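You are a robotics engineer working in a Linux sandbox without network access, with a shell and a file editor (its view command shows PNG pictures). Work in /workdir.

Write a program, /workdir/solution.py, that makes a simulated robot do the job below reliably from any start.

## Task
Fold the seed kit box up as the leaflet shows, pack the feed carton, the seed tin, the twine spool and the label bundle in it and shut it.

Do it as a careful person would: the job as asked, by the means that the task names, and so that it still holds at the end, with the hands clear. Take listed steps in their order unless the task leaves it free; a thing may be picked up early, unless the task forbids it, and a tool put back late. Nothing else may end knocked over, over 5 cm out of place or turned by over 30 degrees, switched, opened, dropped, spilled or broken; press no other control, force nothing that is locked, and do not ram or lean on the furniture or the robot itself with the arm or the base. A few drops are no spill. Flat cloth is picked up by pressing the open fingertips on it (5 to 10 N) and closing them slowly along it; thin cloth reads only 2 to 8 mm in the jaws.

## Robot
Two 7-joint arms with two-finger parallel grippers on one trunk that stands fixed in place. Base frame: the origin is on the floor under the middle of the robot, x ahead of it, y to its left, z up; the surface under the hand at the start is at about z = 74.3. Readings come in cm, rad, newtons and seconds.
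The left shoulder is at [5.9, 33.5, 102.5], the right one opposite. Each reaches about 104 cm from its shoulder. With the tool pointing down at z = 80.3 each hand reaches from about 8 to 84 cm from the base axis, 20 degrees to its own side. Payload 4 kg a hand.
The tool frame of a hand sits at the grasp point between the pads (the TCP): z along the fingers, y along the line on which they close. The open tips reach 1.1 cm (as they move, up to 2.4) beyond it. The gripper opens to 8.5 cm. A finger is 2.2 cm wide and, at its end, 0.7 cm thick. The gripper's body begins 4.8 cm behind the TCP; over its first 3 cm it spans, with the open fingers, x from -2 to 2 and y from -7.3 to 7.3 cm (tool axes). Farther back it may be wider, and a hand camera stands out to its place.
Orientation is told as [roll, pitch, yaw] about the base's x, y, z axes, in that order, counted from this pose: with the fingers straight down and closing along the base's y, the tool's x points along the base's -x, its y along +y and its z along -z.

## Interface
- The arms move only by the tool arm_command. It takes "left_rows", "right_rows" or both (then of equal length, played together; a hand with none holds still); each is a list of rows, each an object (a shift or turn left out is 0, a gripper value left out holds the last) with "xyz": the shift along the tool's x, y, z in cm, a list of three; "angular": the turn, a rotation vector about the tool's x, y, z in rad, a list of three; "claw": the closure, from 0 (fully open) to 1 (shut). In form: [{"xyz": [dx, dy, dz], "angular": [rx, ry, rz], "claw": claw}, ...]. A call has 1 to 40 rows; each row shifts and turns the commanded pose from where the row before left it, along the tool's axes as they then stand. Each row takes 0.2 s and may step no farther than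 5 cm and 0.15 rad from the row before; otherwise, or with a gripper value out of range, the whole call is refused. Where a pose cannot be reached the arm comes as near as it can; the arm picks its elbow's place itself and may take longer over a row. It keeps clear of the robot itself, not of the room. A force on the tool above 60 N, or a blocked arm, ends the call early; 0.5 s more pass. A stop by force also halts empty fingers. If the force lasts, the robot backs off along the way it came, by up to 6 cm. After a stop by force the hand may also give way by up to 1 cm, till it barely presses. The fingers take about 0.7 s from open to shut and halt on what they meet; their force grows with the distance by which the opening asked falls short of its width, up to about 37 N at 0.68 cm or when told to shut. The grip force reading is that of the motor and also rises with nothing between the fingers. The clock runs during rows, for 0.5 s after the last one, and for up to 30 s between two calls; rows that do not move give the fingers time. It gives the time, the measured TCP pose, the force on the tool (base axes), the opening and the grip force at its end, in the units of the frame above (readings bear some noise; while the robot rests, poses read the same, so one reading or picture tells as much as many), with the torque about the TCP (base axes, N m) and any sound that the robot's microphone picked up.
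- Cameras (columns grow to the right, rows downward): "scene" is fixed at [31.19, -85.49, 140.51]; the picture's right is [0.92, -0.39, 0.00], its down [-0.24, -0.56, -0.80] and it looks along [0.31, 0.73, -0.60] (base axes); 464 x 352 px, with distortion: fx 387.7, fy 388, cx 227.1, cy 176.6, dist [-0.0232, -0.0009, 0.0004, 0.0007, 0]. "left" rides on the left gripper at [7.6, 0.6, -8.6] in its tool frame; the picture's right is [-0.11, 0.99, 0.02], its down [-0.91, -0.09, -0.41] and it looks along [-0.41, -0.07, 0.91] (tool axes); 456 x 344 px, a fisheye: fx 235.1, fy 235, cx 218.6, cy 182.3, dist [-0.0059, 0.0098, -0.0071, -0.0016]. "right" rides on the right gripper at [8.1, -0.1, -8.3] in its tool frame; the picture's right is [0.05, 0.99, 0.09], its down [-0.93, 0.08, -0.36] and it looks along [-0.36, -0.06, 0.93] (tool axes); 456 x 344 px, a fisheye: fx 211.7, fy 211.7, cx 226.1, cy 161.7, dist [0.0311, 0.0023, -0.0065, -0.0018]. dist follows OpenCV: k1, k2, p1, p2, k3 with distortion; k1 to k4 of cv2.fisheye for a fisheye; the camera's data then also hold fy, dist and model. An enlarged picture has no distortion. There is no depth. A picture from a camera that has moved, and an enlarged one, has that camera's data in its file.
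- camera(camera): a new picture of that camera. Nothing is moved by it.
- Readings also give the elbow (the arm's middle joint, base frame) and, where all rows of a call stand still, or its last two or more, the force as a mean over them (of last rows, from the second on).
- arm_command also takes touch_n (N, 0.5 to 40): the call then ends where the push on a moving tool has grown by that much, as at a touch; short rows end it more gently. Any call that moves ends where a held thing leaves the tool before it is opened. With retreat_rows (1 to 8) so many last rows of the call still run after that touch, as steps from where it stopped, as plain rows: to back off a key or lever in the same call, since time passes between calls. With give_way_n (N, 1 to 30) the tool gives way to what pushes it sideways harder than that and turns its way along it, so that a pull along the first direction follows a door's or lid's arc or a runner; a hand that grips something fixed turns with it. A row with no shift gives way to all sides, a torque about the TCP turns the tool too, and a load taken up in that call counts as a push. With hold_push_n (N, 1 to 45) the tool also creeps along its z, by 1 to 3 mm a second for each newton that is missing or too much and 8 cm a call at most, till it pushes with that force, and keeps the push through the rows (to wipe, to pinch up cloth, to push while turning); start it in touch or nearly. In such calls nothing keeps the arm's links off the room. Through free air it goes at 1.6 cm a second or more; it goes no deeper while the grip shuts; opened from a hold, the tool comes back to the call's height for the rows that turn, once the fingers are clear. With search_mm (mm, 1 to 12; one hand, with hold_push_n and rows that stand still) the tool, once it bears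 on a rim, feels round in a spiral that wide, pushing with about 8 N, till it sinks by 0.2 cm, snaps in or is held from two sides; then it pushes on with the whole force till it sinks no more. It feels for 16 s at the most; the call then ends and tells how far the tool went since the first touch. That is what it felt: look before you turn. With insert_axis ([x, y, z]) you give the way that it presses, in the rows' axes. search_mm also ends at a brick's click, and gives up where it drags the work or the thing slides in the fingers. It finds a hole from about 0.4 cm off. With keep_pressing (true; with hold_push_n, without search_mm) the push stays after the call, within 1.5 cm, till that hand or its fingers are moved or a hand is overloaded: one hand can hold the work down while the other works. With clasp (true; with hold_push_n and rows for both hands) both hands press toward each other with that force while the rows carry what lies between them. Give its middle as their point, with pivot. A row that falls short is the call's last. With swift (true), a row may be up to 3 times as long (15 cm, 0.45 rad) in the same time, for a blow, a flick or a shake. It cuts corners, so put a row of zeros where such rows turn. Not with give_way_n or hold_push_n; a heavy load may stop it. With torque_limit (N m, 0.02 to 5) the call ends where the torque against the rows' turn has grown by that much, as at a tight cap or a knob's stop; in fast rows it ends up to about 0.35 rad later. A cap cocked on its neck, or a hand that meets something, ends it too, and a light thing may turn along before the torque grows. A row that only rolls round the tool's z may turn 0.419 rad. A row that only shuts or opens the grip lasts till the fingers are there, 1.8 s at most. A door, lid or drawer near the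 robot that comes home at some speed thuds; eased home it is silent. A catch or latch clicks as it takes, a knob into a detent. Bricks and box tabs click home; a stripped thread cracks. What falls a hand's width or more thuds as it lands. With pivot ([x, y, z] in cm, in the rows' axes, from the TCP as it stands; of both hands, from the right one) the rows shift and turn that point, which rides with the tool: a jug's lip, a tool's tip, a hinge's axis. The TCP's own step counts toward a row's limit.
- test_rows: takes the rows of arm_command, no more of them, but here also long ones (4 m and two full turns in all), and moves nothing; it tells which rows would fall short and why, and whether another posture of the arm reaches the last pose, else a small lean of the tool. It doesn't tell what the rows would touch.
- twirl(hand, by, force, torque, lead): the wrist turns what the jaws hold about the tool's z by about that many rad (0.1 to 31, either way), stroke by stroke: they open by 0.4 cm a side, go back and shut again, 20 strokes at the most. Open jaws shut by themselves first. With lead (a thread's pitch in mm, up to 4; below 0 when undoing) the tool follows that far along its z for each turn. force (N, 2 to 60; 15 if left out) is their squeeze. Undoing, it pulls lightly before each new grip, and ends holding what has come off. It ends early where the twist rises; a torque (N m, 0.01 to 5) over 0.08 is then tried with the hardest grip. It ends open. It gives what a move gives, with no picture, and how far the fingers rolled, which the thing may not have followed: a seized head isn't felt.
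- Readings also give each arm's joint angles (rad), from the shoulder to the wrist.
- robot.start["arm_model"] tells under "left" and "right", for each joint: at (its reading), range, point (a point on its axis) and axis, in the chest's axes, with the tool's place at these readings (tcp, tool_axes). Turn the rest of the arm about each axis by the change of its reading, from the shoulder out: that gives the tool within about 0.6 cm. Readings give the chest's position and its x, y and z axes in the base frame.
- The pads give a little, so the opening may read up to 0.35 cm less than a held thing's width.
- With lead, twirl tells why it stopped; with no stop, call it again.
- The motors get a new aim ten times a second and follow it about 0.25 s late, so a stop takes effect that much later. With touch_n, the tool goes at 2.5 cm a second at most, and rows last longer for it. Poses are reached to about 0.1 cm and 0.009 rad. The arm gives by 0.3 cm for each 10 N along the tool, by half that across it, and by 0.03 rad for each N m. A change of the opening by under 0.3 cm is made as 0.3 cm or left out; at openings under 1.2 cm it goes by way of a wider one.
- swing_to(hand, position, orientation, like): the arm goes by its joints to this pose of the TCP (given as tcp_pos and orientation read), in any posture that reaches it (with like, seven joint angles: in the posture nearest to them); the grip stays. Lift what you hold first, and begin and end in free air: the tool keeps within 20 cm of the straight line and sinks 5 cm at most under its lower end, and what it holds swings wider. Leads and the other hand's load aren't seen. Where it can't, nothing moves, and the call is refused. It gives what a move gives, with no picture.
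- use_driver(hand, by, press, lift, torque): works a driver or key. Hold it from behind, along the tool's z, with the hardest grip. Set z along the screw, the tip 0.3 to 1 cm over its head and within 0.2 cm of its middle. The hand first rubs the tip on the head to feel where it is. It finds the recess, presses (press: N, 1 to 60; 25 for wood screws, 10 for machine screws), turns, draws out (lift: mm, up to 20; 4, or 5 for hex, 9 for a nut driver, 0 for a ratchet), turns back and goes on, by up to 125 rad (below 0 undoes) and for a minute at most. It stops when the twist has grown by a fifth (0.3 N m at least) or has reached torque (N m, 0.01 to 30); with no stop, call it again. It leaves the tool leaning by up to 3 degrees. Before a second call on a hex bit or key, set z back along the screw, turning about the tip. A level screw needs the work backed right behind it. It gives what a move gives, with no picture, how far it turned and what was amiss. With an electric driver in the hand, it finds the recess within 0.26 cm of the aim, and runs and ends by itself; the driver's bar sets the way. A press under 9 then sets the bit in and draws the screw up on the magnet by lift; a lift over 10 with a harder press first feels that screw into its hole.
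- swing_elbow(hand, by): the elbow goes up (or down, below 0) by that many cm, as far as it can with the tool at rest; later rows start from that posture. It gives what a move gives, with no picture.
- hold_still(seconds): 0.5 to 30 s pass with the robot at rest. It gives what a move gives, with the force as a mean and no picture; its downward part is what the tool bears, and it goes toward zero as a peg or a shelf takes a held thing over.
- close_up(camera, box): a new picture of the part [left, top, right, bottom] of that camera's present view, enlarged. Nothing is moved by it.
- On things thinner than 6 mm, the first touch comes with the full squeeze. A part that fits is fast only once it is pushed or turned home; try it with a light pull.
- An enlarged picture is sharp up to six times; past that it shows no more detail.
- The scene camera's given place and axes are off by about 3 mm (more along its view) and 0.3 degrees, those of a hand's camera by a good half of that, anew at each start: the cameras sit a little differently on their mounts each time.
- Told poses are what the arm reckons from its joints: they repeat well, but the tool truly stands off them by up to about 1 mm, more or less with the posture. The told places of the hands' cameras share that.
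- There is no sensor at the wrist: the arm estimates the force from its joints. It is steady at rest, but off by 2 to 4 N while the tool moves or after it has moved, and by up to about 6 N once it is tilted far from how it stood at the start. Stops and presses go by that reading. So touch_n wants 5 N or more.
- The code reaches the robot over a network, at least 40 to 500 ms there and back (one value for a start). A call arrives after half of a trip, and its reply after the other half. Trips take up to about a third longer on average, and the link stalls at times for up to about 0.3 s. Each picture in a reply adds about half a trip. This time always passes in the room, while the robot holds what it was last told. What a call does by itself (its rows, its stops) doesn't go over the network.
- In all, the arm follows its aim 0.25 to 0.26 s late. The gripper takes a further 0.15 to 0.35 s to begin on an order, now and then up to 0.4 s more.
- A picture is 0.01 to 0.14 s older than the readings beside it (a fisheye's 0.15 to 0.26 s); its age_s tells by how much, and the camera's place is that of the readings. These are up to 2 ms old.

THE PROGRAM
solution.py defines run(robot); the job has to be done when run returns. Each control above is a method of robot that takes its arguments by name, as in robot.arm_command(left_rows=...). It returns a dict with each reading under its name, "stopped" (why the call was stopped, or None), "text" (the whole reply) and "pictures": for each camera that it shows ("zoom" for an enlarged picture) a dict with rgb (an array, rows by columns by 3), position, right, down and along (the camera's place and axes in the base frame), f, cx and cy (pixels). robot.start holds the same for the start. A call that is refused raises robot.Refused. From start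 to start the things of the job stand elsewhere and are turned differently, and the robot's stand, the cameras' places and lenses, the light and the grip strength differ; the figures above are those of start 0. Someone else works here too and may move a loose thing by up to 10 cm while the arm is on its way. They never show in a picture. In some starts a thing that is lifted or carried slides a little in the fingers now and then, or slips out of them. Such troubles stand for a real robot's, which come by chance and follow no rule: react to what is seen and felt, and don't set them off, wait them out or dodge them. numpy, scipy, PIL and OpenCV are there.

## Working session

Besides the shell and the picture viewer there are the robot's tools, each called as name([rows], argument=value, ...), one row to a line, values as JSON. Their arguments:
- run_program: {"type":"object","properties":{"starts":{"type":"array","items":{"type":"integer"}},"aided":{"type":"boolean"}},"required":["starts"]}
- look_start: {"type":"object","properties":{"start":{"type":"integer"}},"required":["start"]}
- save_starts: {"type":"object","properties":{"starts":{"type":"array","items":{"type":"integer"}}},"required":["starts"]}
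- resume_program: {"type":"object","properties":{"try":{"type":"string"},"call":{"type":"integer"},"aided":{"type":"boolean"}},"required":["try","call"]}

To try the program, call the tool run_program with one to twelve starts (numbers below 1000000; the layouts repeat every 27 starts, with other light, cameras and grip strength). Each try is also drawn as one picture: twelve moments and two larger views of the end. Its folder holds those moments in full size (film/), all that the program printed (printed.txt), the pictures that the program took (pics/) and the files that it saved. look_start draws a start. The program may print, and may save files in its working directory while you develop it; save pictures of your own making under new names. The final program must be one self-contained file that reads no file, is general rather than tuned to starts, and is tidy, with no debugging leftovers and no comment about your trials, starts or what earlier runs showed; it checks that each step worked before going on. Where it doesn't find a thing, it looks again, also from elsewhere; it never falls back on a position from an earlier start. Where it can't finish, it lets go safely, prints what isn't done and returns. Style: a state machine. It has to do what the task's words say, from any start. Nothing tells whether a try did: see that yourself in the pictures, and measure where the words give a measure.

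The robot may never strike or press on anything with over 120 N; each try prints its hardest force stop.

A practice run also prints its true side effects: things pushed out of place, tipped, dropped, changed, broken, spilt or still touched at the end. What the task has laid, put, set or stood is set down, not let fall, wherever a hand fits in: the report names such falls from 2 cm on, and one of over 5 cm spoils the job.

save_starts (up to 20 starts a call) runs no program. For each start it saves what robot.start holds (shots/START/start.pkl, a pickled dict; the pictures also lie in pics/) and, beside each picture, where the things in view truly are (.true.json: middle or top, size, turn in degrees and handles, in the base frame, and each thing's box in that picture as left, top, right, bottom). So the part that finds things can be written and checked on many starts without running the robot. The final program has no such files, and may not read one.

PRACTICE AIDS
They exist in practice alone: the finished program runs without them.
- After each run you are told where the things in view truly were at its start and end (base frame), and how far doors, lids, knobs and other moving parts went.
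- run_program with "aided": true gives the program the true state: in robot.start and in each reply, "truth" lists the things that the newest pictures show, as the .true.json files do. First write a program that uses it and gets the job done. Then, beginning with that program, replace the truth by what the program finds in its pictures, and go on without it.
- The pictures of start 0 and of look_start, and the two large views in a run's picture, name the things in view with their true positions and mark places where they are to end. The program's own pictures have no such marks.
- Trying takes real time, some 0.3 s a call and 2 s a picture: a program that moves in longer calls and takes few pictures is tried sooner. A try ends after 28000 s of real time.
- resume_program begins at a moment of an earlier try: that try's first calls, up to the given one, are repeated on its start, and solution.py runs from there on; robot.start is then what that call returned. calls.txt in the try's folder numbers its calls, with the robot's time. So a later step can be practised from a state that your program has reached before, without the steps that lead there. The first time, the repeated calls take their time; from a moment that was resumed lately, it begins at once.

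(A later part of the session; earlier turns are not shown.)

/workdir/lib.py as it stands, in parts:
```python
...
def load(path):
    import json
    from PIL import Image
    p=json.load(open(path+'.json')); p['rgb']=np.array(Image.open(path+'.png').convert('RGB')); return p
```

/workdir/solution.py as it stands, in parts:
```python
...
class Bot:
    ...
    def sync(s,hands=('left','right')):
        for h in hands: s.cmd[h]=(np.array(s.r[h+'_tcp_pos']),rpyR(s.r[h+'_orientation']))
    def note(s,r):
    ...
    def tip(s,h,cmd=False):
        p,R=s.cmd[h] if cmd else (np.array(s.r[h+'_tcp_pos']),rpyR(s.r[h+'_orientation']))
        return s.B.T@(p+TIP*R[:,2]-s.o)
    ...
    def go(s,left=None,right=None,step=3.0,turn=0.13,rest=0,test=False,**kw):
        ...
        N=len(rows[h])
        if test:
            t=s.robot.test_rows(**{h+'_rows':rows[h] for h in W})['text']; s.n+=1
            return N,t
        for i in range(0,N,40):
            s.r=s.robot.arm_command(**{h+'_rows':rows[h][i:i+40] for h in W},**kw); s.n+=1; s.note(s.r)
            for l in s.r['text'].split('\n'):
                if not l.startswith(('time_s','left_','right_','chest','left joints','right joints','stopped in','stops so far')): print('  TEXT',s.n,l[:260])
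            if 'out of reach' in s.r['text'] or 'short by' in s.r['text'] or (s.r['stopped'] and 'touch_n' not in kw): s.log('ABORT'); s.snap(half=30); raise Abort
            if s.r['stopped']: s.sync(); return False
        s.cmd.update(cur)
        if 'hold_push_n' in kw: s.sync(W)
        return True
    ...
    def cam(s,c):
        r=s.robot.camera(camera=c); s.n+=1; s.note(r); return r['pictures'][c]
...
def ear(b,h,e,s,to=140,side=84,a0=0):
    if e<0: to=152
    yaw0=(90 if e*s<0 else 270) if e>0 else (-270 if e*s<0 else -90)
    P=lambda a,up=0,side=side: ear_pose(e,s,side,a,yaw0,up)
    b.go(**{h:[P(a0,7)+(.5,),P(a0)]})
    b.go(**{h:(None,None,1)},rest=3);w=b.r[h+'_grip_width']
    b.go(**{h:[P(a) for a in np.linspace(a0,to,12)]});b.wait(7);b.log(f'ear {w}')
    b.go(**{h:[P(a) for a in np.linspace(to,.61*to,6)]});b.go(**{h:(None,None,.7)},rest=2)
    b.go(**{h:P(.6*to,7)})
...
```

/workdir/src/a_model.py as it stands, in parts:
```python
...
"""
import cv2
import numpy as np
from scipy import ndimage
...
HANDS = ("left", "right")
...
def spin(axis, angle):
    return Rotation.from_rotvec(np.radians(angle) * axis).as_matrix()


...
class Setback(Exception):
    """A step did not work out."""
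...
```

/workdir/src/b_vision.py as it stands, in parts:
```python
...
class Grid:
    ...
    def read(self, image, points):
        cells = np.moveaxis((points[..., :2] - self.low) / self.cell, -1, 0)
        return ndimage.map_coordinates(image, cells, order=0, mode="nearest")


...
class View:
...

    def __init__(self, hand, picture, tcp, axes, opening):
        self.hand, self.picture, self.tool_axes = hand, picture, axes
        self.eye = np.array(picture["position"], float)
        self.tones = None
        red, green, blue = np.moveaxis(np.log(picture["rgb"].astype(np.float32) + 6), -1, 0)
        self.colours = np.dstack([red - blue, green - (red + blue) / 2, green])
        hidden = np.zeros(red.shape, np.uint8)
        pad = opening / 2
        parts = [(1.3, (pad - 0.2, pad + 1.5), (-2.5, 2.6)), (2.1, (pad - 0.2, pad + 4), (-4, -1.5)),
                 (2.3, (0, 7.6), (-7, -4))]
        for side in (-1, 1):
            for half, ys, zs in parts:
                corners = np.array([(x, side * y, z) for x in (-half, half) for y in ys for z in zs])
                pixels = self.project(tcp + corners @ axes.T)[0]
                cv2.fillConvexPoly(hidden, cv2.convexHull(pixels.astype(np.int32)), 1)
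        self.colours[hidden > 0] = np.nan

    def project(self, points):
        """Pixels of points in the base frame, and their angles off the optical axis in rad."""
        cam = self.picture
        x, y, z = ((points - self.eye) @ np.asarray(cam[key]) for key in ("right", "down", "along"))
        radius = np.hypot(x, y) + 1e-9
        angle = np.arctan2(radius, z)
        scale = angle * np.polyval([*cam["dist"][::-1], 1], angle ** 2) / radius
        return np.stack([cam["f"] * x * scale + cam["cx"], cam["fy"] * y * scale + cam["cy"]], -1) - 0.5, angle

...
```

View /workdir/v/m.png

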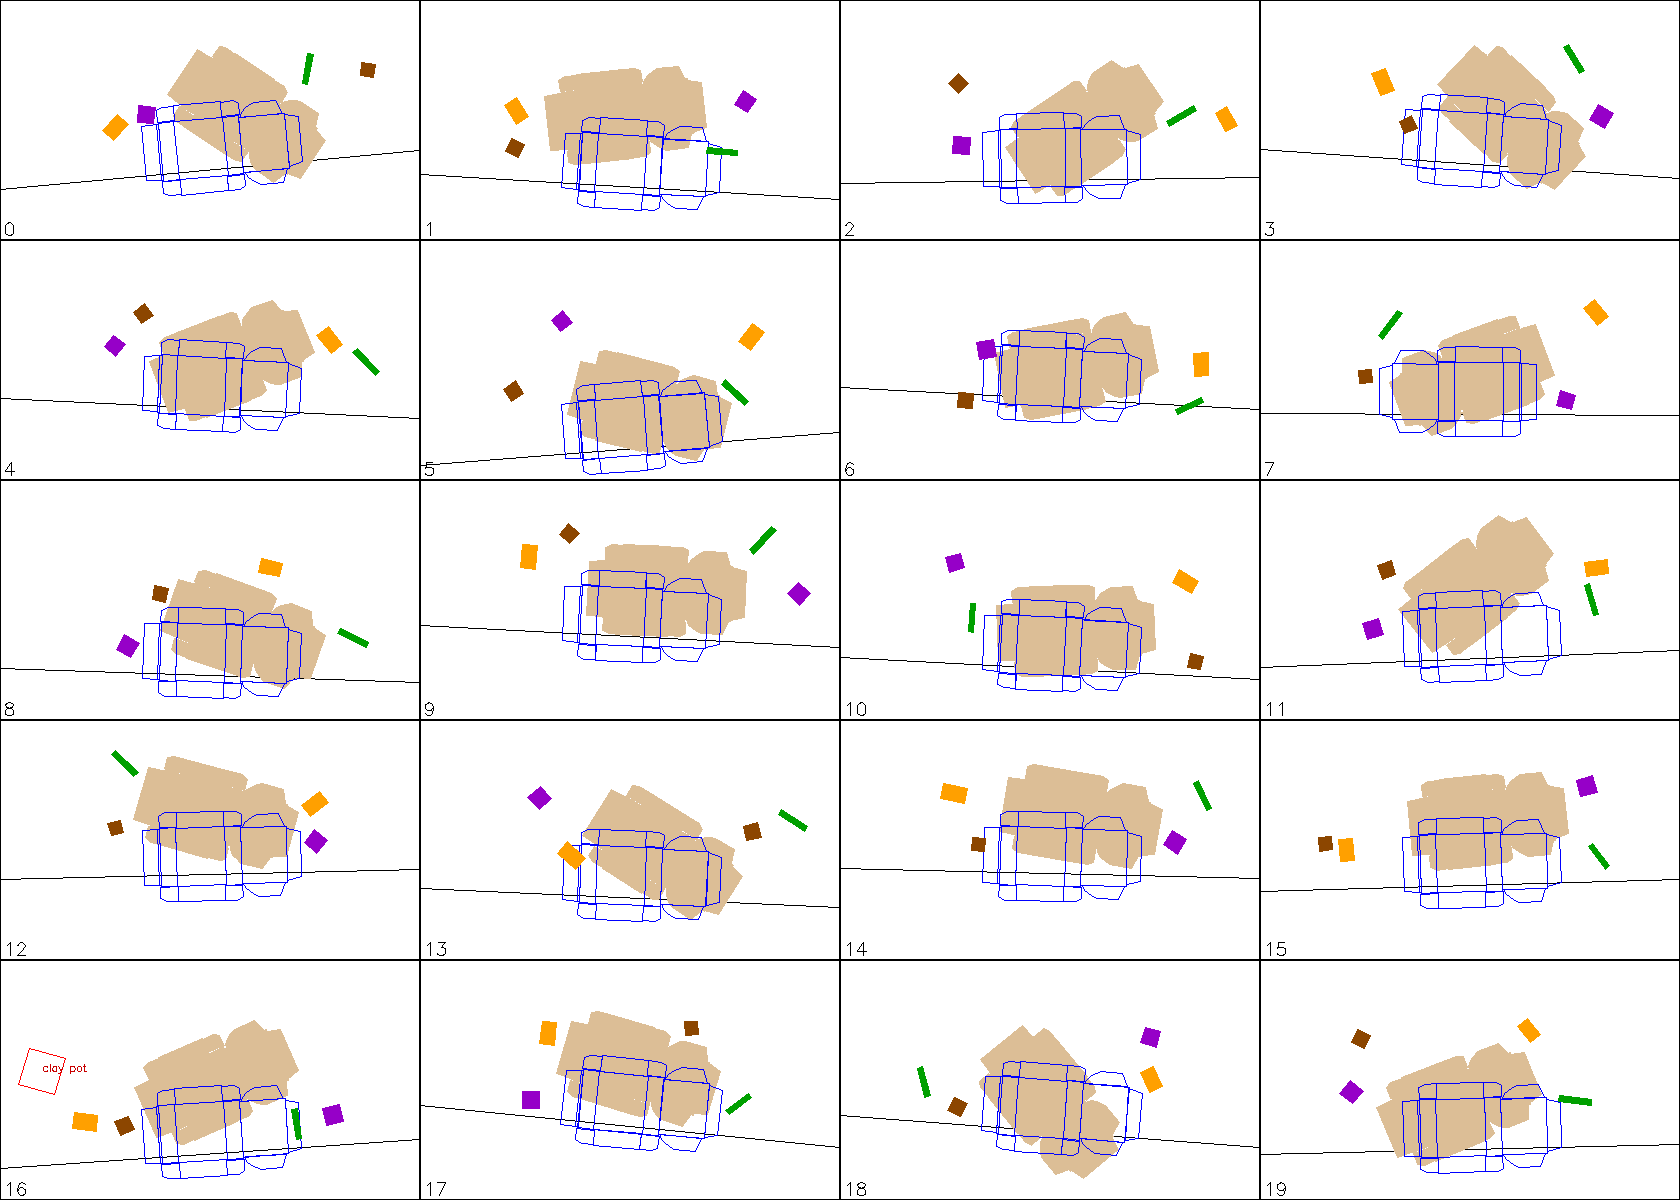

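```bash
cd /workdir && python3 - <<'EOF'
import pickle,numpy as np
for s in range(20):
    st=pickle.load(open(f'shots/{s}/start.pkl','rb'))
    print(s,*[(np.round(st[h+'_tcp_pos']).tolist(),round(st[h+'_orientation'][2],2),st[h+'_joint angles'][6]) for h in ('left','right')],st['chest position'])
print(st.keys()); print(st['arm_model']['left'].keys() if isinstance(st['arm_model']['left'],dict) else st['arm_model']['left'])
print({k:v for k,v in st['pictures']['left'].items() if k!='rgb'})
EOF
python3 - <<'EOF'
import re
p='/workdir/src/b_vision.py';s=open(p).read()
s=s.replace('''    def __init__(self, hand, picture, tcp, axes, opening):
        self.hand, self.picture, self.tool_axes = hand, picture, axes
        self.eye = np.array(picture["position"], float)
        self.tones = None
''','''    def __init__(self, hand, picture, pose, mount, tones):
        self.hand, self.picture, self.pose, self.tones = hand, picture, pose, tones
        self.remount(mount)
''')
s=s.replace('''        pad = opening / 2
        parts = [(1.3, (pad - 0.2, pad + 1.5), (-2.5, 2.6)), (2.1, (pad - 0.2, pad + 4), (-4, -1.5)),
                 (2.3, (0, 7.6), (-7, -4))]
''','''        pad = pose.gap / 2
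        parts = [(1.3, (pad - 0.2, pad + 1.5), (-4.9, 0.2)), (2.1, (pad - 0.2, pad + 4), (-6.4, -3.9)),
                 (2.3, (0, 7.6), (-9.4, -6.4))]
''')
s=s.replace("self.project(tcp + corners @ axes.T)[0]","self.project(pose.tip + corners @ pose.axes.T)[0]")
s=s.replace('''    def project(self, points):
''','''    def remount(self, mount):
        """Corrects the camera's told place by a shift and a turn in the tool's axes."""
        turn = Rotation.from_rotvec(self.pose.axes @ mount[3:], degrees=True)
        self.eye = self.picture["position"] + self.pose.axes @ mount[:3]
        self.frame = turn.apply([self.picture[key] for key in ("right", "down", "along")])

    def project(self, points):
''')
s=s.replace('''((points - self.eye) @ np.asarray(cam[key]) for key in ("right", "down", "along"))''','''((points - self.eye) @ axis for axis in self.frame)''')
open(p,'w').write(s)
p='/workdir/src/a_model.py';s=open(p).read()
s=s.replace('import cv2\n','from collections import namedtuple\n\nimport cv2\n')
open(p,'w').write(s)
EOF
cat > src/d_arms.py <<'EOF'

# ---------------------------------------------------------------------------- moving

TIP, WIDE = 2.4, 8.5                  # how far the shut fingers reach beyond the TCP; full opening
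FOREHAND, REACH = 33.4, 72.0          # from the fingertips to the wrist; from there to the shoulder
DOWN = np.diag([-1.0, 1.0, -1.0])
SIDES = {"left": 1, "right": -1}


class Pose(namedtuple("Pose", "tip axes gap", defaults=(None, None, None))):
    """Where the shut fingertips would be, the tool's axes and the opening; None leaves one as it is."""

    def opened(self, gap):
        return self._replace(gap=gap)

    def shifted(self, by):
        return self._replace(tip=np.add(self.tip, by))

    def backed(self, by):
        return self.shifted(-by * self.axes[:, 2])

    def turned(self, axis, angle, pivot):
        turn = spin(axis, angle)
        return Pose(pivot + turn @ np.subtract(self.tip, pivot), turn @ self.axes, self.gap)


def tool(yaw, lean_u=0, lean_v=0):
    """Fingers down, the camera toward +v at yaw 0, the wrist leaning toward +u and toward +v."""
    return spin(U, -lean_v) @ spin(V, lean_u) @ spin(Z, yaw - 90) @ DOWN


def upright(camera):
    """Fingers down in the base frame, with the camera at this bearing from them."""
    return spin(Z, camera + 180) @ DOWN


def corner_drop(axes):
    """How far the lowest corner of the shut fingertips lies below their middle."""
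    return 1.05 * abs(axes[2, 0]) + 0.4 * abs(axes[2, 1])


def shortening(gap):
    """How far the fingertips draw back as they open."""
    return 5.69 - np.sqrt(5.715 ** 2 - (gap / 2 - 0.49) ** 2)


class Arms:
    """Takes the hands through poses in the base frame."""

    def __init__(self, robot):
        self.robot, self.reply, self.clicks = robot, robot.start, 0
        chest = np.array(robot.start["chest position"])
        self.shoulders = {hand: chest + (5.9, 33.5 * side, 0) for hand, side in SIDES.items()}
        self.aims = {hand: self.measured(hand) for hand in HANDS}

    def measured(self, hand):
        axes = Rotation.from_euler("xyz", self.reply[hand + "_orientation"]).as_matrix() @ DOWN
        return Pose(self.reply[hand + "_tcp_pos"] + TIP * axes[:, 2], axes, self.reply[hand + "_grip_width"])

    def within_reach(self, hand, pose):
        """The pose, leant toward the shoulder as far as the arm's length calls for."""
        axis = np.cross(Z, self.shoulders[hand] - pose.tip)
        for lean in range(40):
            leant = pose.turned(axis / np.linalg.norm(axis), lean, pose.tip)
            if np.linalg.norm(leant.backed(FOREHAND).tip - self.shoulders[hand]) < REACH:
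                break
        return leant

    def plan(self, paths, step, turn):
        """The rows that take the hands through their poses side by side, and where they end."""
        rows, aims = {hand: [] for hand in paths}, dict(self.aims)
        for leg in range(max(map(len, paths.values()))):
            legs, count = {}, 1
            for hand, path in paths.items():
                start, goal = aims[hand], path[leg] if leg < len(path) else Pose()
                shift = np.zeros(3) if goal.tip is None else goal.tip - start.tip
                change = np.eye(3) if goal.axes is None else start.axes.T @ goal.axes
                twist = Rotation.from_matrix(change).as_rotvec()
                legs[hand] = shift, twist, {} if goal.gap is None else {"claw": float(1 - goal.gap / WIDE)}
                count = int(np.ceil(max(count, np.linalg.norm(shift) / step,
                                        np.degrees(np.linalg.norm(twist)) / turn)))
            for hand, (shift, twist, claw) in legs.items():
                change = Rotation.from_rotvec(twist / count).as_matrix()
                for _ in range(count):
                    old = aims[hand]
                    new = aims[hand] = Pose(old.tip + shift / count, old.axes @ change)
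                    xyz = (new.backed(TIP).tip - old.backed(TIP).tip) @ old.axes
                    rows[hand].append({"xyz": xyz.tolist(), "angular": (twist / count).tolist(), **claw})
        return rows, aims

    def move(self, paths, step=3.0, turn=7.5, rest=0, touch=None):
        """Runs the paths in rows of at most this step and turn; False where a touch ended them."""
        rows, aims = self.plan(paths, step, turn)
        rows = {hand + "_rows": rows[hand] + [{"xyz": [0, 0, 0]}] * rest for hand in rows}
        options = {"touch_n": touch} if touch else {}
        for first in range(0, max(map(len, rows.values())), 40):
            self.reply = self.robot.arm_command(**{key: rows[key][first:first + 40] for key in rows}, **options)
            text, stopped = self.reply["text"], self.reply["stopped"]
            self.clicks += sum(line.count("click") for line in text.splitlines() if line.startswith("heard"))
            short = "out of reach" in text or "short by" in text
            if short or stopped:
                self.aims = {hand: self.measured(hand) for hand in HANDS}
                if short or not touch:
                    raise Setback(stopped or "an arm fell short")
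                return False
        self.aims = aims
        return True

    def wait(self, seconds):
        self.reply = self.robot.hold_still(seconds=seconds)

    def raise_elbows(self):
        for hand in HANDS:
            self.reply = self.robot.swing_elbow(hand=hand, by=40)

EOF
cat > dev_collect.py <<'EOF'
import pickle
def run(robot):
    a=Arms(robot);out=[];T={}
    def note(r):
        for t in r.get('truth',[]): T[t['name']]=t
    def pic(tag,hands=HANDS):
        for h in hands:
            r=robot.camera(camera=h);note(r);a.reply={**a.reply,**r};out.append((tag,h,r['pictures'][h],tuple(a.measured(h)),{t['name']:t for t in r['truth']}))
    note(robot.start)
    for h in HANDS: out.append(('start',h,robot.start['pictures'][h],tuple(a.measured(h)),dict(T)))
    try:
        a.move({h:[Pose((45,26*s,106),upright(-90*s)),Pose((42,24*s,106),upright(0))] for h,s in SIDES.items()},rest=2);pic('near')
        a.move({h:[Pose((65,28*s,106))] for h,s in SIDES.items()},rest=2);pic('far')
        t=T['seed kit box'];c=np.array(t['centre']);z=t['foot_top_z'][0]
        a.move({h:[Pose((c[0]-2,c[1]-5+14*s,z+22),upright(70*s))] for h,s in SIDES.items()},rest=2);pic('in')
        a.move({h:[Pose(None,upright(0))] for h,s in SIDES.items()},rest=2);pic('look')
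        a.move({'left':[Pose(c+2*Z,None,0)],'right':[Pose((45,-30,z+25))]})
        a.move({'left':[Pose(c-1.5*Z)]},step=.15,touch=6);print('touch',a.measured('left').tip[2]-z,a.reply['left_contact_force'],a.reply['stopped'],t['foot_top_z'],t['centre'][2])
        a.move({'left':[Pose(c+22*Z),Pose((45,30,z+25))]})
        for n in ('feed carton','seed tin','twine spool','label bundle'):
            p=np.array(T[n]['centre']);h='left' if p[1]>0 else 'right'
            P=a.within_reach(h,Pose(np.array([p[0]-4,p[1],z+12]),upright(0),8.5))
            a.move({h:[P.backed(6).shifted(-2*U),P]},rest=2);pic(n,[h]);print(n,p,T[n]['centre'])
            a.move({h:[Pose((45,30*SIDES[h],z+25),upright(0))]})
    except Setback as e: print(e,a.reply['text'][:300])
    pickle.dump(out,open('views.pkl','wb'))
EOF
cat src/*.py dev_collect.py > solution.py
```

```text
0 ([51.0, 18.0, 102.0], 0.0, 2.519) ([55.0, -31.0, 99.0], 0.0, 2.552) [-0.01, -0.0, 102.47]
1 ([50.0, 22.0, 102.0], 0.0, 2.578) ([52.0, -16.0, 103.0], 0.0, 2.522) [-0.0, 0.02, 102.5]
2 ([45.0, 11.0, 103.0], 0.0, 2.426) ([46.0, -30.0, 105.0], -0.0, 2.416) [-0.0, -0.0, 102.49]
3 ([52.0, 17.0, 101.0], 0.0, 2.557) ([49.0, -25.0, 101.0], 0.0, 2.426) [0.01, 0.01, 102.48]
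4 ([53.0, 12.0, 100.0], 0.0, 2.449) ([49.0, -24.0, 106.0], -0.0, 2.501) [-0.0, -0.01, 102.49]
5 ([44.0, 15.0, 108.0], 0.0, 2.552) ([48.0, -26.0, 100.0], -0.0, 2.405) [0.02, 0.0, 102.5]
6 ([52.0, 14.0, 99.0], 0.0, 2.468) ([53.0, -33.0, 98.0], 0.0, 2.569) [-0.01, -0.01, 102.5]
7 ([51.0, 19.0, 103.0], 0.0, 2.564) ([55.0, -31.0, 99.0], 0.0, 2.597) [-0.01, 0.01, 102.48]
8 ([51.0, 19.0, 102.0], 0.0, 2.496) ([47.0, -27.0, 108.0], -0.0, 2.519) [0.01, 0.01, 102.48]
9 ([51.0, 18.0, 101.0], 0.0, 2.527) ([49.0, -24.0, 106.0], 0.0, 2.503) [-0.0, 0.01, 102.48]
10 ([44.0, 14.0, 106.0], -0.0, 2.473) ([51.0, -28.0, 100.0], -0.0, 2.555) [0.01, -0.01, 102.49]
11 ([50.0, 23.0, 104.0], 0.0, 2.655) ([51.0, -19.0, 99.0], 0.0, 2.485) [0.0, 0.01, 102.46]
12 ([49.0, 23.0, 99.0], 0.0, 2.557) ([52.0, -17.0, 100.0], 0.0, 2.461) [-0.01, -0.01, 102.47]
13 ([45.0, 8.0, 109.0], 0.0, 2.513) ([41.0, -21.0, 108.0], 0.0, 2.552) [-0.0, -0.01, 102.49]
14 ([51.0, 20.0, 103.0], 0.0, 2.573) ([49.0, -24.0, 104.0], 0.0, 2.56) [-0.01, -0.01, 102.49]
15 ([49.0, 23.0, 98.0], 0.0, 2.445) ([52.0, -17.0, 102.0], 0.0, 2.524) [-0.01, -0.0, 102.47]
16 ([56.0, 28.0, 97.0], -0.0, 2.637) ([44.0, -12.0, 104.0], -0.0, 2.419) [-0.01, 0.02, 102.47]
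17 ([49.0, 23.0, 107.0], 0.0, 2.625) ([50.0, -22.0, 105.0], 0.0, 2.496) [0.01, -0.01, 102.49]
18 ([43.0, 16.0, 107.0], -0.0, 2.552) ([44.0, -14.0, 105.0], -0.0, 2.457) [0.0, 0.02, 102.49]
19 ([48.0, 25.0, 99.0], 0.0, 2.539) ([52.0, -17.0, 99.0], -0.0, 2.449) [0.01, 0.01, 102.46]
dict_keys(['stopped', 'text', 'time_s', 'left_tcp_pos', 'left_orientation', 'left_contact_force', 'left_torque', 'left_grip_width', 'left_grasp_force', 'left_joint angles', 'left_elbow', 'right_tcp_pos', 'right_orientation', 'right_contact_force', 'right_torque', 'right_grip_width', 'right_grasp_force', 'right_joint angles', 'right_elbow', 'chest position', 'chest axes', 'pictures', 'arm_model'])
dict_keys(['at', 'range', 'point', 'axis', 'slides', 'tcp', 'tool_axes'])
{'position': array([ 40.65,  25.95, 107.74]), 'right': array([-0.0658,  0.9958, -0.0637]), 'down': array([0.8634, 0.0888, 0.4966]), 'along': array([ 0.5002, -0.0223, -0.8657]), 'f': 208.1, 'cx': 218.5, 'cy': 168.4, 'fy': 208.0, 'dist': array([ 0.0357,  0.0029, -0.0067, -0.0015]), 'model': 'fisheye', 'age_s': 0.187}
```

run_program(starts=[0,5,6,7], aided=true)

```text
start 0: the program ran to its end; ended at 52 s after 27 calls; force stops 0; side effects: none; picture: runs/044_start0/film.png
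truly, at the start (base frame, cm): seed kit box middle [60.5, -6.5, 74.4], turned 146.0 degrees; feed carton middle [52.5, 31.5, 75.3], turned -43.0 degrees; seed kit box inside top [60.4, -6.7, 74.6], turned 146.0 degrees; seed tin middle [56.7, 21.2, 75.2], turned 175.0 degrees; twine spool middle [71.7, -52.6, 75.4], turned 172.0 degrees; label bundle middle [72.0, -32.6, 75.1], turned -11.0 degrees; seed kit box left lid wing middle [58.0, -30.6, 74.4], turned to 0.0 degrees (shut 90.0, open 0.0); seed kit box lid middle [48.8, -24.1, 74.4], turned to 0.0 degrees (shut 90.0, open 0.0); seed kit box lid flap middle [43.4, -32.3, 74.4], turned to 0.0 degrees (shut 90.0, open 0.0); seed kit box left back ear middle [64.8, -22.3, 74.4], turned to 0.0 degrees (shut 90.0, open 0.0); seed kit box back wall middle [54.5, -15.6, 74.4], turned to -0.0 degrees (shut 90.0, open 0.0); seed kit box right front ear middle [56.2, 9.2, 74.4], turned to -0.0 degrees (shut 90.0, open 0.0); seed kit box right lid wing middle [39.3, -18.2, 74.4], turned to 0.0 degrees (shut 90.0, open 0.0); seed kit box right side middle [50.2, 0.3, 74.4], turned to 0.0 degrees (shut 90.0, open 0.0); seed kit box left side middle [70.8, -13.4, 74.4], turned to 0.0 degrees (shut 90.0, open 0.0); seed kit box right back ear middle [44.3, -8.7, 74.4], turned to 0.0 degrees (shut 90.0, open 0.0)
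truly, at the end (base frame, cm): seed kit box middle [60.5, -6.6, 74.4], turned 146.0 degrees; feed carton middle [52.5, 31.5, 75.3], turned -43.0 degrees; seed kit box inside top [60.4, -6.7, 74.6], turned 146.0 degrees; seed tin middle [56.7, 21.2, 75.2], turned 175.0 degrees; twine spool middle [71.7, -52.6, 75.4], turned 172.0 degrees; label bundle middle [72.0, -32.6, 75.1], turned -11.0 degrees; seed kit box lid flap middle [43.4, -32.4, 74.4], turned to 0.0 degrees (shut 90.0, open 0.0); seed kit box lid middle [48.8, -24.2, 74.4], turned to -0.0 degrees (shut 90.0, open 0.0); seed kit box left lid wing middle [58.0, -30.7, 74.4], turned to 0.0 degrees (shut 90.0, open 0.0); seed kit box right lid wing middle [39.3, -18.2, 74.4], turned to 0.0 degrees (shut 90.0, open 0.0); gold coleus nursery pot middle [49.5, 53.6, 80.4], turned -149.0 degrees; seed kit box back wall middle [54.5, -15.6, 74.4], turned to 0.0 degrees (shut 90.0, open 0.0); seed kit box left back ear middle [64.8, -22.3, 74.4], turned to 0.0 degrees (shut 90.0, open 0.0); seed kit box right back ear middle [44.3, -8.7, 74.4], turned to 0.0 degrees (shut 90.0, open 0.0); lobelia nursery pot middle [65.7, 49.5, 80.4], turned 167.0 degrees; seed kit box right front ear middle [56.2, 9.2, 74.4], turned to 0.0 degrees (shut 90.0, open 0.0)
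truly, parts that move: seed kit box left lid wing turns from 90 (shut) to 0 (open) degrees: 0 at the start, 0 to 0 on the way, 0 at the end; seed kit box lid turns from 90 (shut) to 0 (open) degrees: 0 at the start, 0 to 0 on the way, -0 at the end; seed kit box lid flap turns from 90 (shut) to 0 (open) degrees: 0 at the start, 0 to 0 on the way, 0 at the end; seed kit box left back ear turns from 90 (shut) to 0 (open) degrees: 0 at the start, 0 to 0 on the way, 0 at the end; seed kit box back wall turns from 90 (shut) to 0 (open) degrees: -0 at the start, -0 to -0 on the way, 0 at the end; seed kit box right front ear turns from 90 (shut) to 0 (open) degrees: -0 at the start, -0 to -0 on the way, 0 at the end; seed kit box right lid wing turns from 90 (shut) to 0 (open) degrees: 0 at the start, 0 to 0 on the way, 0 at the end; seed kit box right side turns from 90 (shut) to 0 (open) degrees: 0 at the start, 0 to 0 on the way, 0 at the end
touch 0.2700347998759014 [1.1, -0.8, 3.7] stopped in row 15 (left hand): the force on the tool changed by as much as was asked; the commanded pose now lies on the row's line, as far along as the tool got [74.3, 74.6] 74.4
feed carton [52.5 31.5 75.3] [52.5, 31.5, 75.3]
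seed tin [56.7 21.2 75.2] [56.7, 21.2, 75.2]
twine spool [ 71.7 -52.6  75.4] [71.7, -52.6, 75.4]
label bundle [ 72.  -32.6  75.1] [72.0, -32.6, 75.1]

start 5: the program ran to its end; ended at 47 s after 27 calls; force stops 0; side effects: none; picture: runs/044_start5/film.png
truly, at the start (base frame, cm): seed kit box middle [41.1, 0.3, 74.9], turned 166.0 degrees; feed carton middle [62.7, -40.5, 75.9], turned 142.0 degrees; seed kit box inside top [41.0, 0.2, 75.1], turned 166.0 degrees; seed tin middle [67.9, 22.8, 75.8], turned 131.0 degrees; twine spool middle [44.6, 38.9, 75.8], turned 125.0 degrees; label bundle middle [44.1, -34.9, 75.6], turned 47.0 degrees; seed kit box left lid wing middle [46.9, -23.2, 74.9], turned to 0.0 degrees (shut 90.0, open 0.0); seed kit box left back ear middle [50.5, -13.1, 74.9], turned to 0.0 degrees (shut 90.0, open 0.0); seed kit box lid middle [36.0, -20.2, 74.9], turned to 0.0 degrees (shut 90.0, open 0.0); seed kit box lid flap middle [33.7, -29.7, 74.9], turned to 0.0 degrees (shut 90.0, open 0.0); seed kit box back wall middle [38.5, -10.2, 74.9], turned to -0.0 degrees (shut 90.0, open 0.0); seed kit box wall top middle [44.4, 13.7, 74.9], turned to -0.0 degrees (shut 90.0, open 0.0); seed kit box inner wall middle [45.1, 16.6, 74.9], turned to -0.0 degrees (shut 90.0, open 0.0); seed kit box front wall middle [43.7, 10.8, 74.9], turned to -0.0 degrees (shut 90.0, open 0.0); seed kit box left side middle [53.0, -2.6, 74.9], turned to 0.0 degrees (shut 90.0, open 0.0); seed kit box right lid wing middle [25.0, -17.8, 74.9], turned to 0.0 degrees (shut 90.0, open 0.0)
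truly, at the end (base frame, cm): seed kit box middle [41.1, 0.3, 75.0], turned 166.0 degrees; feed carton middle [62.7, -40.5, 75.9], turned 142.0 degrees; seed kit box inside top [41.0, 0.2, 75.1], turned 166.0 degrees; seed tin middle [67.9, 22.8, 75.8], turned 131.0 degrees; twine spool middle [44.6, 38.9, 75.8], turned 125.0 degrees; label bundle middle [44.1, -34.9, 75.6], turned 47.0 degrees; seed kit box left lid wing middle [46.9, -23.2, 74.9], turned to 0.0 degrees (shut 90.0, open 0.0); seed kit box lid flap middle [33.7, -29.7, 74.9], turned to 0.0 degrees (shut 90.0, open 0.0); seed kit box inner wall middle [45.1, 16.6, 74.9], turned to -0.0 degrees (shut 90.0, open 0.0); seed kit box lid middle [36.0, -20.2, 74.9], turned to -0.0 degrees (shut 90.0, open 0.0); seed kit box wall top middle [44.4, 13.7, 75.0], turned to -0.0 degrees (shut 90.0, open 0.0); seed kit box left back ear middle [50.5, -13.1, 75.0], turned to 0.0 degrees (shut 90.0, open 0.0); seed kit box front wall middle [43.7, 10.8, 74.9], turned to 0.0 degrees (shut 90.0, open 0.0); clay pot middle [60.3, 51.6, 80.6], turned -52.0 degrees; seed kit box back wall middle [38.5, -10.2, 75.0], turned to 0.0 degrees (shut 90.0, open 0.0); seed kit box right front ear middle [31.7, 13.7, 75.0], turned to 0.0 degrees (shut 90.0, open 0.0)
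truly, parts that move: seed kit box left lid wing turns from 90 (shut) to 0 (open) degrees: 0 at the start, 0 to 0 on the way, 0 at the end; seed kit box left back ear turns from 90 (shut) to 0 (open) degrees: 0 at the start, 0 to 0 on the way, 0 at the end; seed kit box lid turns from 90 (shut) to 0 (open) degrees: 0 at the start, 0 to 0 on the way, -0 at the end; seed kit box lid flap turns from 90 (shut) to 0 (open) degrees: 0 at the start, 0 to 0 on the way, 0 at the end; seed kit box back wall turns from 90 (shut) to 0 (open) degrees: -0 at the start, -0 to -0 on the way, 0 at the end; seed kit box wall top turns from 90 (shut) to 0 (open) degrees: -0 at the start, -0 to -0 on the way, -0 at the end; seed kit box inner wall turns from 90 (shut) to 0 (open) degrees: -0 at the start, -0 to -0 on the way, -0 at the end; seed kit box front wall turns from 90 (shut) to 0 (open) degrees: -0 at the start, -0 to -0 on the way, 0 at the end
touch 0.3200107999919055 [-1.6, -0.5, 1.1] stopped in row 15 (left hand): the force on the tool changed by as much as was asked; the commanded pose now lies on the row's line, as far along as the tool got [74.8, 75.1] 74.9
feed carton [ 62.7 -40.5  75.9] [62.7, -40.5, 75.9]
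seed tin [67.9 22.8 75.8] [67.9, 22.8, 75.8]
twine spool [44.6 38.9 75.8] [44.6, 38.9, 75.8]
label bundle [ 44.1 -34.9  75.6] [44.1, -34.9, 75.6]

start 6: the program ran to its end; ended at 50 s after 27 calls; force stops 0; side effects: none; picture: runs/044_start6/film.png
truly, at the start (base frame, cm): seed kit box middle [52.1, -2.1, 74.6], turned -169.0 degrees; feed carton middle [53.5, -50.4, 75.4], turned -178.0 degrees; seed kit box inside top [52.1, -2.2, 74.8], turned -169.0 degrees; seed tin middle [58.5, 21.1, 75.5], turned 11.0 degrees; twine spool middle [41.5, 28.2, 75.5], turned -4.0 degrees; label bundle middle [39.7, -46.5, 75.3], turned 116.0 degrees; seed kit box lid flap middle [58.3, -32.4, 74.6], turned to 0.0 degrees (shut 90.0, open 0.0); seed kit box inner wall middle [48.8, 14.4, 74.6], turned to -0.0 degrees (shut 90.0, open 0.0); seed kit box wall top middle [49.4, 11.5, 74.6], turned to -0.0 degrees (shut 90.0, open 0.0); seed kit box front wall middle [50.0, 8.6, 74.6], turned to -0.0 degrees (shut 90.0, open 0.0); seed kit box lid middle [56.3, -22.8, 74.6], turned to 0.0 degrees (shut 90.0, open 0.0); seed kit box right lid wing middle [45.4, -25.3, 74.6], turned to 0.0 degrees (shut 90.0, open 0.0); seed kit box left front ear middle [62.0, 10.9, 74.6], turned to -0.0 degrees (shut 90.0, open 0.0); seed kit box right front ear middle [37.9, 6.0, 74.6], turned to -0.0 degrees (shut 90.0, open 0.0); seed kit box left lid wing middle [67.4, -20.9, 74.6], turned to 0.0 degrees (shut 90.0, open 0.0); seed kit box left side middle [64.2, 0.4, 74.6], turned to 0.0 degrees (shut 90.0, open 0.0)
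truly, at the end (base frame, cm): seed kit box middle [52.1, -2.1, 74.6], turned -169.0 degrees; feed carton middle [53.5, -50.4, 75.4], turned -178.0 degrees; seed kit box inside top [52.1, -2.2, 74.8], turned -169.0 degrees; seed tin middle [58.5, 21.1, 75.5], turned 11.0 degrees; twine spool middle [41.5, 28.2, 75.5], turned -4.0 degrees; label bundle middle [39.7, -46.5, 75.3], turned 116.0 degrees; seed kit box right lid wing middle [45.4, -25.3, 74.6], turned to 0.0 degrees (shut 90.0, open 0.0); seed kit box lid middle [56.3, -22.8, 74.6], turned to 0.0 degrees (shut 90.0, open 0.0); seed kit box lid flap middle [58.3, -32.4, 74.6], turned to 0.0 degrees (shut 90.0, open 0.0); seed kit box right back ear middle [42.2, -15.0, 74.6], turned to 0.0 degrees (shut 90.0, open 0.0); seed kit box inner wall middle [48.8, 14.4, 74.6], turned to 0.0 degrees (shut 90.0, open 0.0); seed kit box wall top middle [49.4, 11.5, 74.6], turned to 0.0 degrees (shut 90.0, open 0.0); seed kit box back wall middle [54.3, -12.7, 74.6], turned to -0.0 degrees (shut 90.0, open 0.0); seed kit box front wall middle [50.0, 8.6, 74.6], turned to -0.0 degrees (shut 90.0, open 0.0); seed kit box left lid wing middle [67.4, -20.9, 74.6], turned to 0.0 degrees (shut 90.0, open 0.0); seed kit box right front ear middle [37.9, 6.0, 74.6], turned to -0.0 degrees (shut 90.0, open 0.0)
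truly, parts that move: seed kit box lid flap turns from 90 (shut) to 0 (open) degrees: 0 at the start, 0 to 0 on the way, 0 at the end; seed kit box inner wall turns from 90 (shut) to 0 (open) degrees: -0 at the start, -0 to -0 on the way, 0 at the end; seed kit box wall top turns from 90 (shut) to 0 (open) degrees: -0 at the start, -0 to -0 on the way, 0 at the end; seed kit box front wall turns from 90 (shut) to 0 (open) degrees: -0 at the start, -0 to -0 on the way, -0 at the end; seed kit box lid turns from 90 (shut) to 0 (open) degrees: 0 at the start, 0 to 0 on the way, 0 at the end; seed kit box right lid wing turns from 90 (shut) to 0 (open) degrees: 0 at the start, 0 to 0 on the way, 0 at the end; seed kit box left front ear turns from 90 (shut) to 0 (open) degrees: -0 at the start, -0 to -0 on the way, -0 at the end; seed kit box right front ear turns from 90 (shut) to 0 (open) degrees: -0 at the start, -0 to -0 on the way, -0 at the end
touch 0.30002999987991075 [-0.1, 2.4, 0.4] stopped in row 16 (left hand): the force on the tool changed by as much as was asked; the commanded pose now lies on the row's line, as far along as the tool got [74.5, 74.8] 74.6
feed carton [ 53.5 -50.4  75.4] [53.5, -50.4, 75.4]
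seed tin [58.5 21.1 75.5] [58.5, 21.1, 75.5]
twine spool [41.5 28.2 75.5] [41.5, 28.2, 75.5]
label bundle [ 39.7 -46.5  75.3] [39.7, -46.5, 75.3]

start 7: the program ran to its end; ended at 52 s after 27 calls; force stops 0; side effects: none; picture: runs/044_start7/film.png
truly, at the start (base frame, cm): seed kit box middle [51.8, -6.9, 73.6], turned 20.0 degrees; feed carton middle [70.8, -41.9, 74.5], turned -141.0 degrees; seed kit box inside top [51.7, -6.7, 73.8], turned 20.0 degrees; seed tin middle [41.6, -32.0, 74.5], turned 163.0 degrees; twine spool middle [49.4, 34.9, 74.5], turned 5.0 degrees; label bundle middle [66.7, 26.6, 74.3], turned -37.0 degrees; seed kit box inner wall middle [57.5, -22.6, 73.6], turned to -0.0 degrees (shut 90.0, open 0.0); seed kit box wall top middle [56.5, -19.9, 73.6], turned to -0.0 degrees (shut 90.0, open 0.0); seed kit box front wall middle [55.5, -17.1, 73.6], turned to -0.0 degrees (shut 90.0, open 0.0); seed kit box left front ear middle [43.9, -21.2, 73.6], turned to -0.0 degrees (shut 90.0, open 0.0); seed kit box right lid wing middle [55.0, 17.1, 73.6], turned to 0.0 degrees (shut 90.0, open 0.0); seed kit box lid middle [44.6, 12.9, 73.6], turned to -0.0 degrees (shut 90.0, open 0.0); seed kit box lid flap middle [41.2, 22.2, 73.6], turned to 0.0 degrees (shut 90.0, open 0.0); seed kit box right back ear middle [59.7, 7.4, 73.6], turned to 0.0 degrees (shut 90.0, open 0.0); seed kit box back wall middle [48.1, 3.3, 73.6], turned to -0.0 degrees (shut 90.0, open 0.0); seed kit box right front ear middle [67.0, -12.8, 73.6], turned to -0.0 degrees (shut 90.0, open 0.0)
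truly, at the end (base frame, cm): seed kit box middle [51.8, -6.9, 73.6], turned 20.0 degrees; feed carton middle [70.8, -41.9, 74.5], turned -141.0 degrees; seed kit box inside top [51.7, -6.7, 73.8], turned 20.0 degrees; seed tin middle [41.6, -32.0, 74.5], turned 163.0 degrees; twine spool middle [49.4, 34.9, 74.5], turned 5.0 degrees; label bundle middle [66.7, 26.6, 74.3], turned -37.0 degrees; seed kit box left front ear middle [43.9, -21.2, 73.6], turned to 0.0 degrees (shut 90.0, open 0.0); seed kit box lid flap middle [41.2, 22.2, 73.6], turned to 0.0 degrees (shut 90.0, open 0.0); seed kit box inner wall middle [57.5, -22.6, 73.6], turned to -0.0 degrees (shut 90.0, open 0.0); seed kit box wall top middle [56.5, -19.9, 73.6], turned to -0.0 degrees (shut 90.0, open 0.0); seed kit box right lid wing middle [55.0, 17.1, 73.6], turned to 0.0 degrees (shut 90.0, open 0.0); seed kit box front wall middle [55.5, -17.1, 73.6], turned to 0.0 degrees (shut 90.0, open 0.0); seed kit box lid middle [44.6, 12.9, 73.6], turned to -0.0 degrees (shut 90.0, open 0.0); seed kit box left side middle [40.2, -11.1, 73.6], turned to 0.0 degrees (shut 90.0, open 0.0); seed kit box left lid wing middle [33.9, 9.4, 73.6], turned to -0.0 degrees (shut 90.0, open 0.0); seed kit box right back ear middle [59.7, 7.4, 73.6], turned to 0.0 degrees (shut 90.0, open 0.0)
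truly, parts that move: seed kit box inner wall turns from 90 (shut) to 0 (open) degrees: -0 at the start, -0 to -0 on the way, -0 at the end; seed kit box wall top turns from 90 (shut) to 0 (open) degrees: -0 at the start, -0 to -0 on the way, -0 at the end; seed kit box front wall turns from 90 (shut) to 0 (open) degrees: -0 at the start, -0 to -0 on the way, 0 at the end; seed kit box left front ear turns from 90 (shut) to 0 (open) degrees: -0 at the start, -0 to -0 on the way, 0 at the end; seed kit box right lid wing turns from 90 (shut) to 0 (open) degrees: 0 at the start, 0 to 0 on the way, 0 at the end; seed kit box lid turns from 90 (shut) to 0 (open) degrees: -0 at the start, -0 to -0 on the way, -0 at the end; seed kit box lid flap turns from 90 (shut) to 0 (open) degrees: 0 at the start, 0 to 0 on the way, 0 at the end; seed kit box right back ear turns from 90 (shut) to 0 (open) degrees: 0 at the start, 0 to 0 on the way, 0 at the end
touch 0.24000479999840252 [0.1, -0.6, 3.3] stopped in row 15 (left hand): the force on the tool changed by as much as was asked; the commanded pose now lies on the row's line, as far along as the tool got [73.5, 73.8] 73.6
feed carton [ 70.8 -41.9  74.5] [70.8, -41.9, 74.5]
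seed tin [ 41.6 -32.   74.5] [41.6, -32.0, 74.5]
twine spool [49.4 34.9 74.5] [49.4, 34.9, 74.5]
label bundle [66.7 26.6 74.3] [66.7, 26.6, 74.3]
```

```bash
cd /workdir; ls runs/044_start0 runs/044_start0/pics | head -50; python3 - <<'EOF'
import pickle,numpy as np,cv2,glob
rows=[]
for s in (0,5,6,7):
    f=glob.glob(f'runs/044_start{s}/**/views.pkl',recursive=True)[0]
    V=pickle.load(open(f,'rb'))
    rows.append(np.hstack([v[2]['rgb'][10:260,60:400] for v in V[-4:]]))
cv2.imwrite('v/m.png',np.vstack(rows)[...,::-1])
EOF
```

```text
runs/044_start0:
calls.txt
film
film.png
pics
printed.txt
solution.py
views.pkl

runs/044_start0/pics:
000_left.json
000_left.png
000_right.json
000_right.png
000_scene.json
000_scene.png
003_left.json
003_left.png
004_right.json
004_right.png
006_left.json
006_left.png
007_right.json
007_right.png
010_left.json
010_left.png
011_right.json
011_right.png
013_left.json
013_left.png
014_right.json
014_right.png
021_left.json
021_left.png
025_left.json
025_left.png
029_right.json
029_right.png
033_right.json
033_right.png
```

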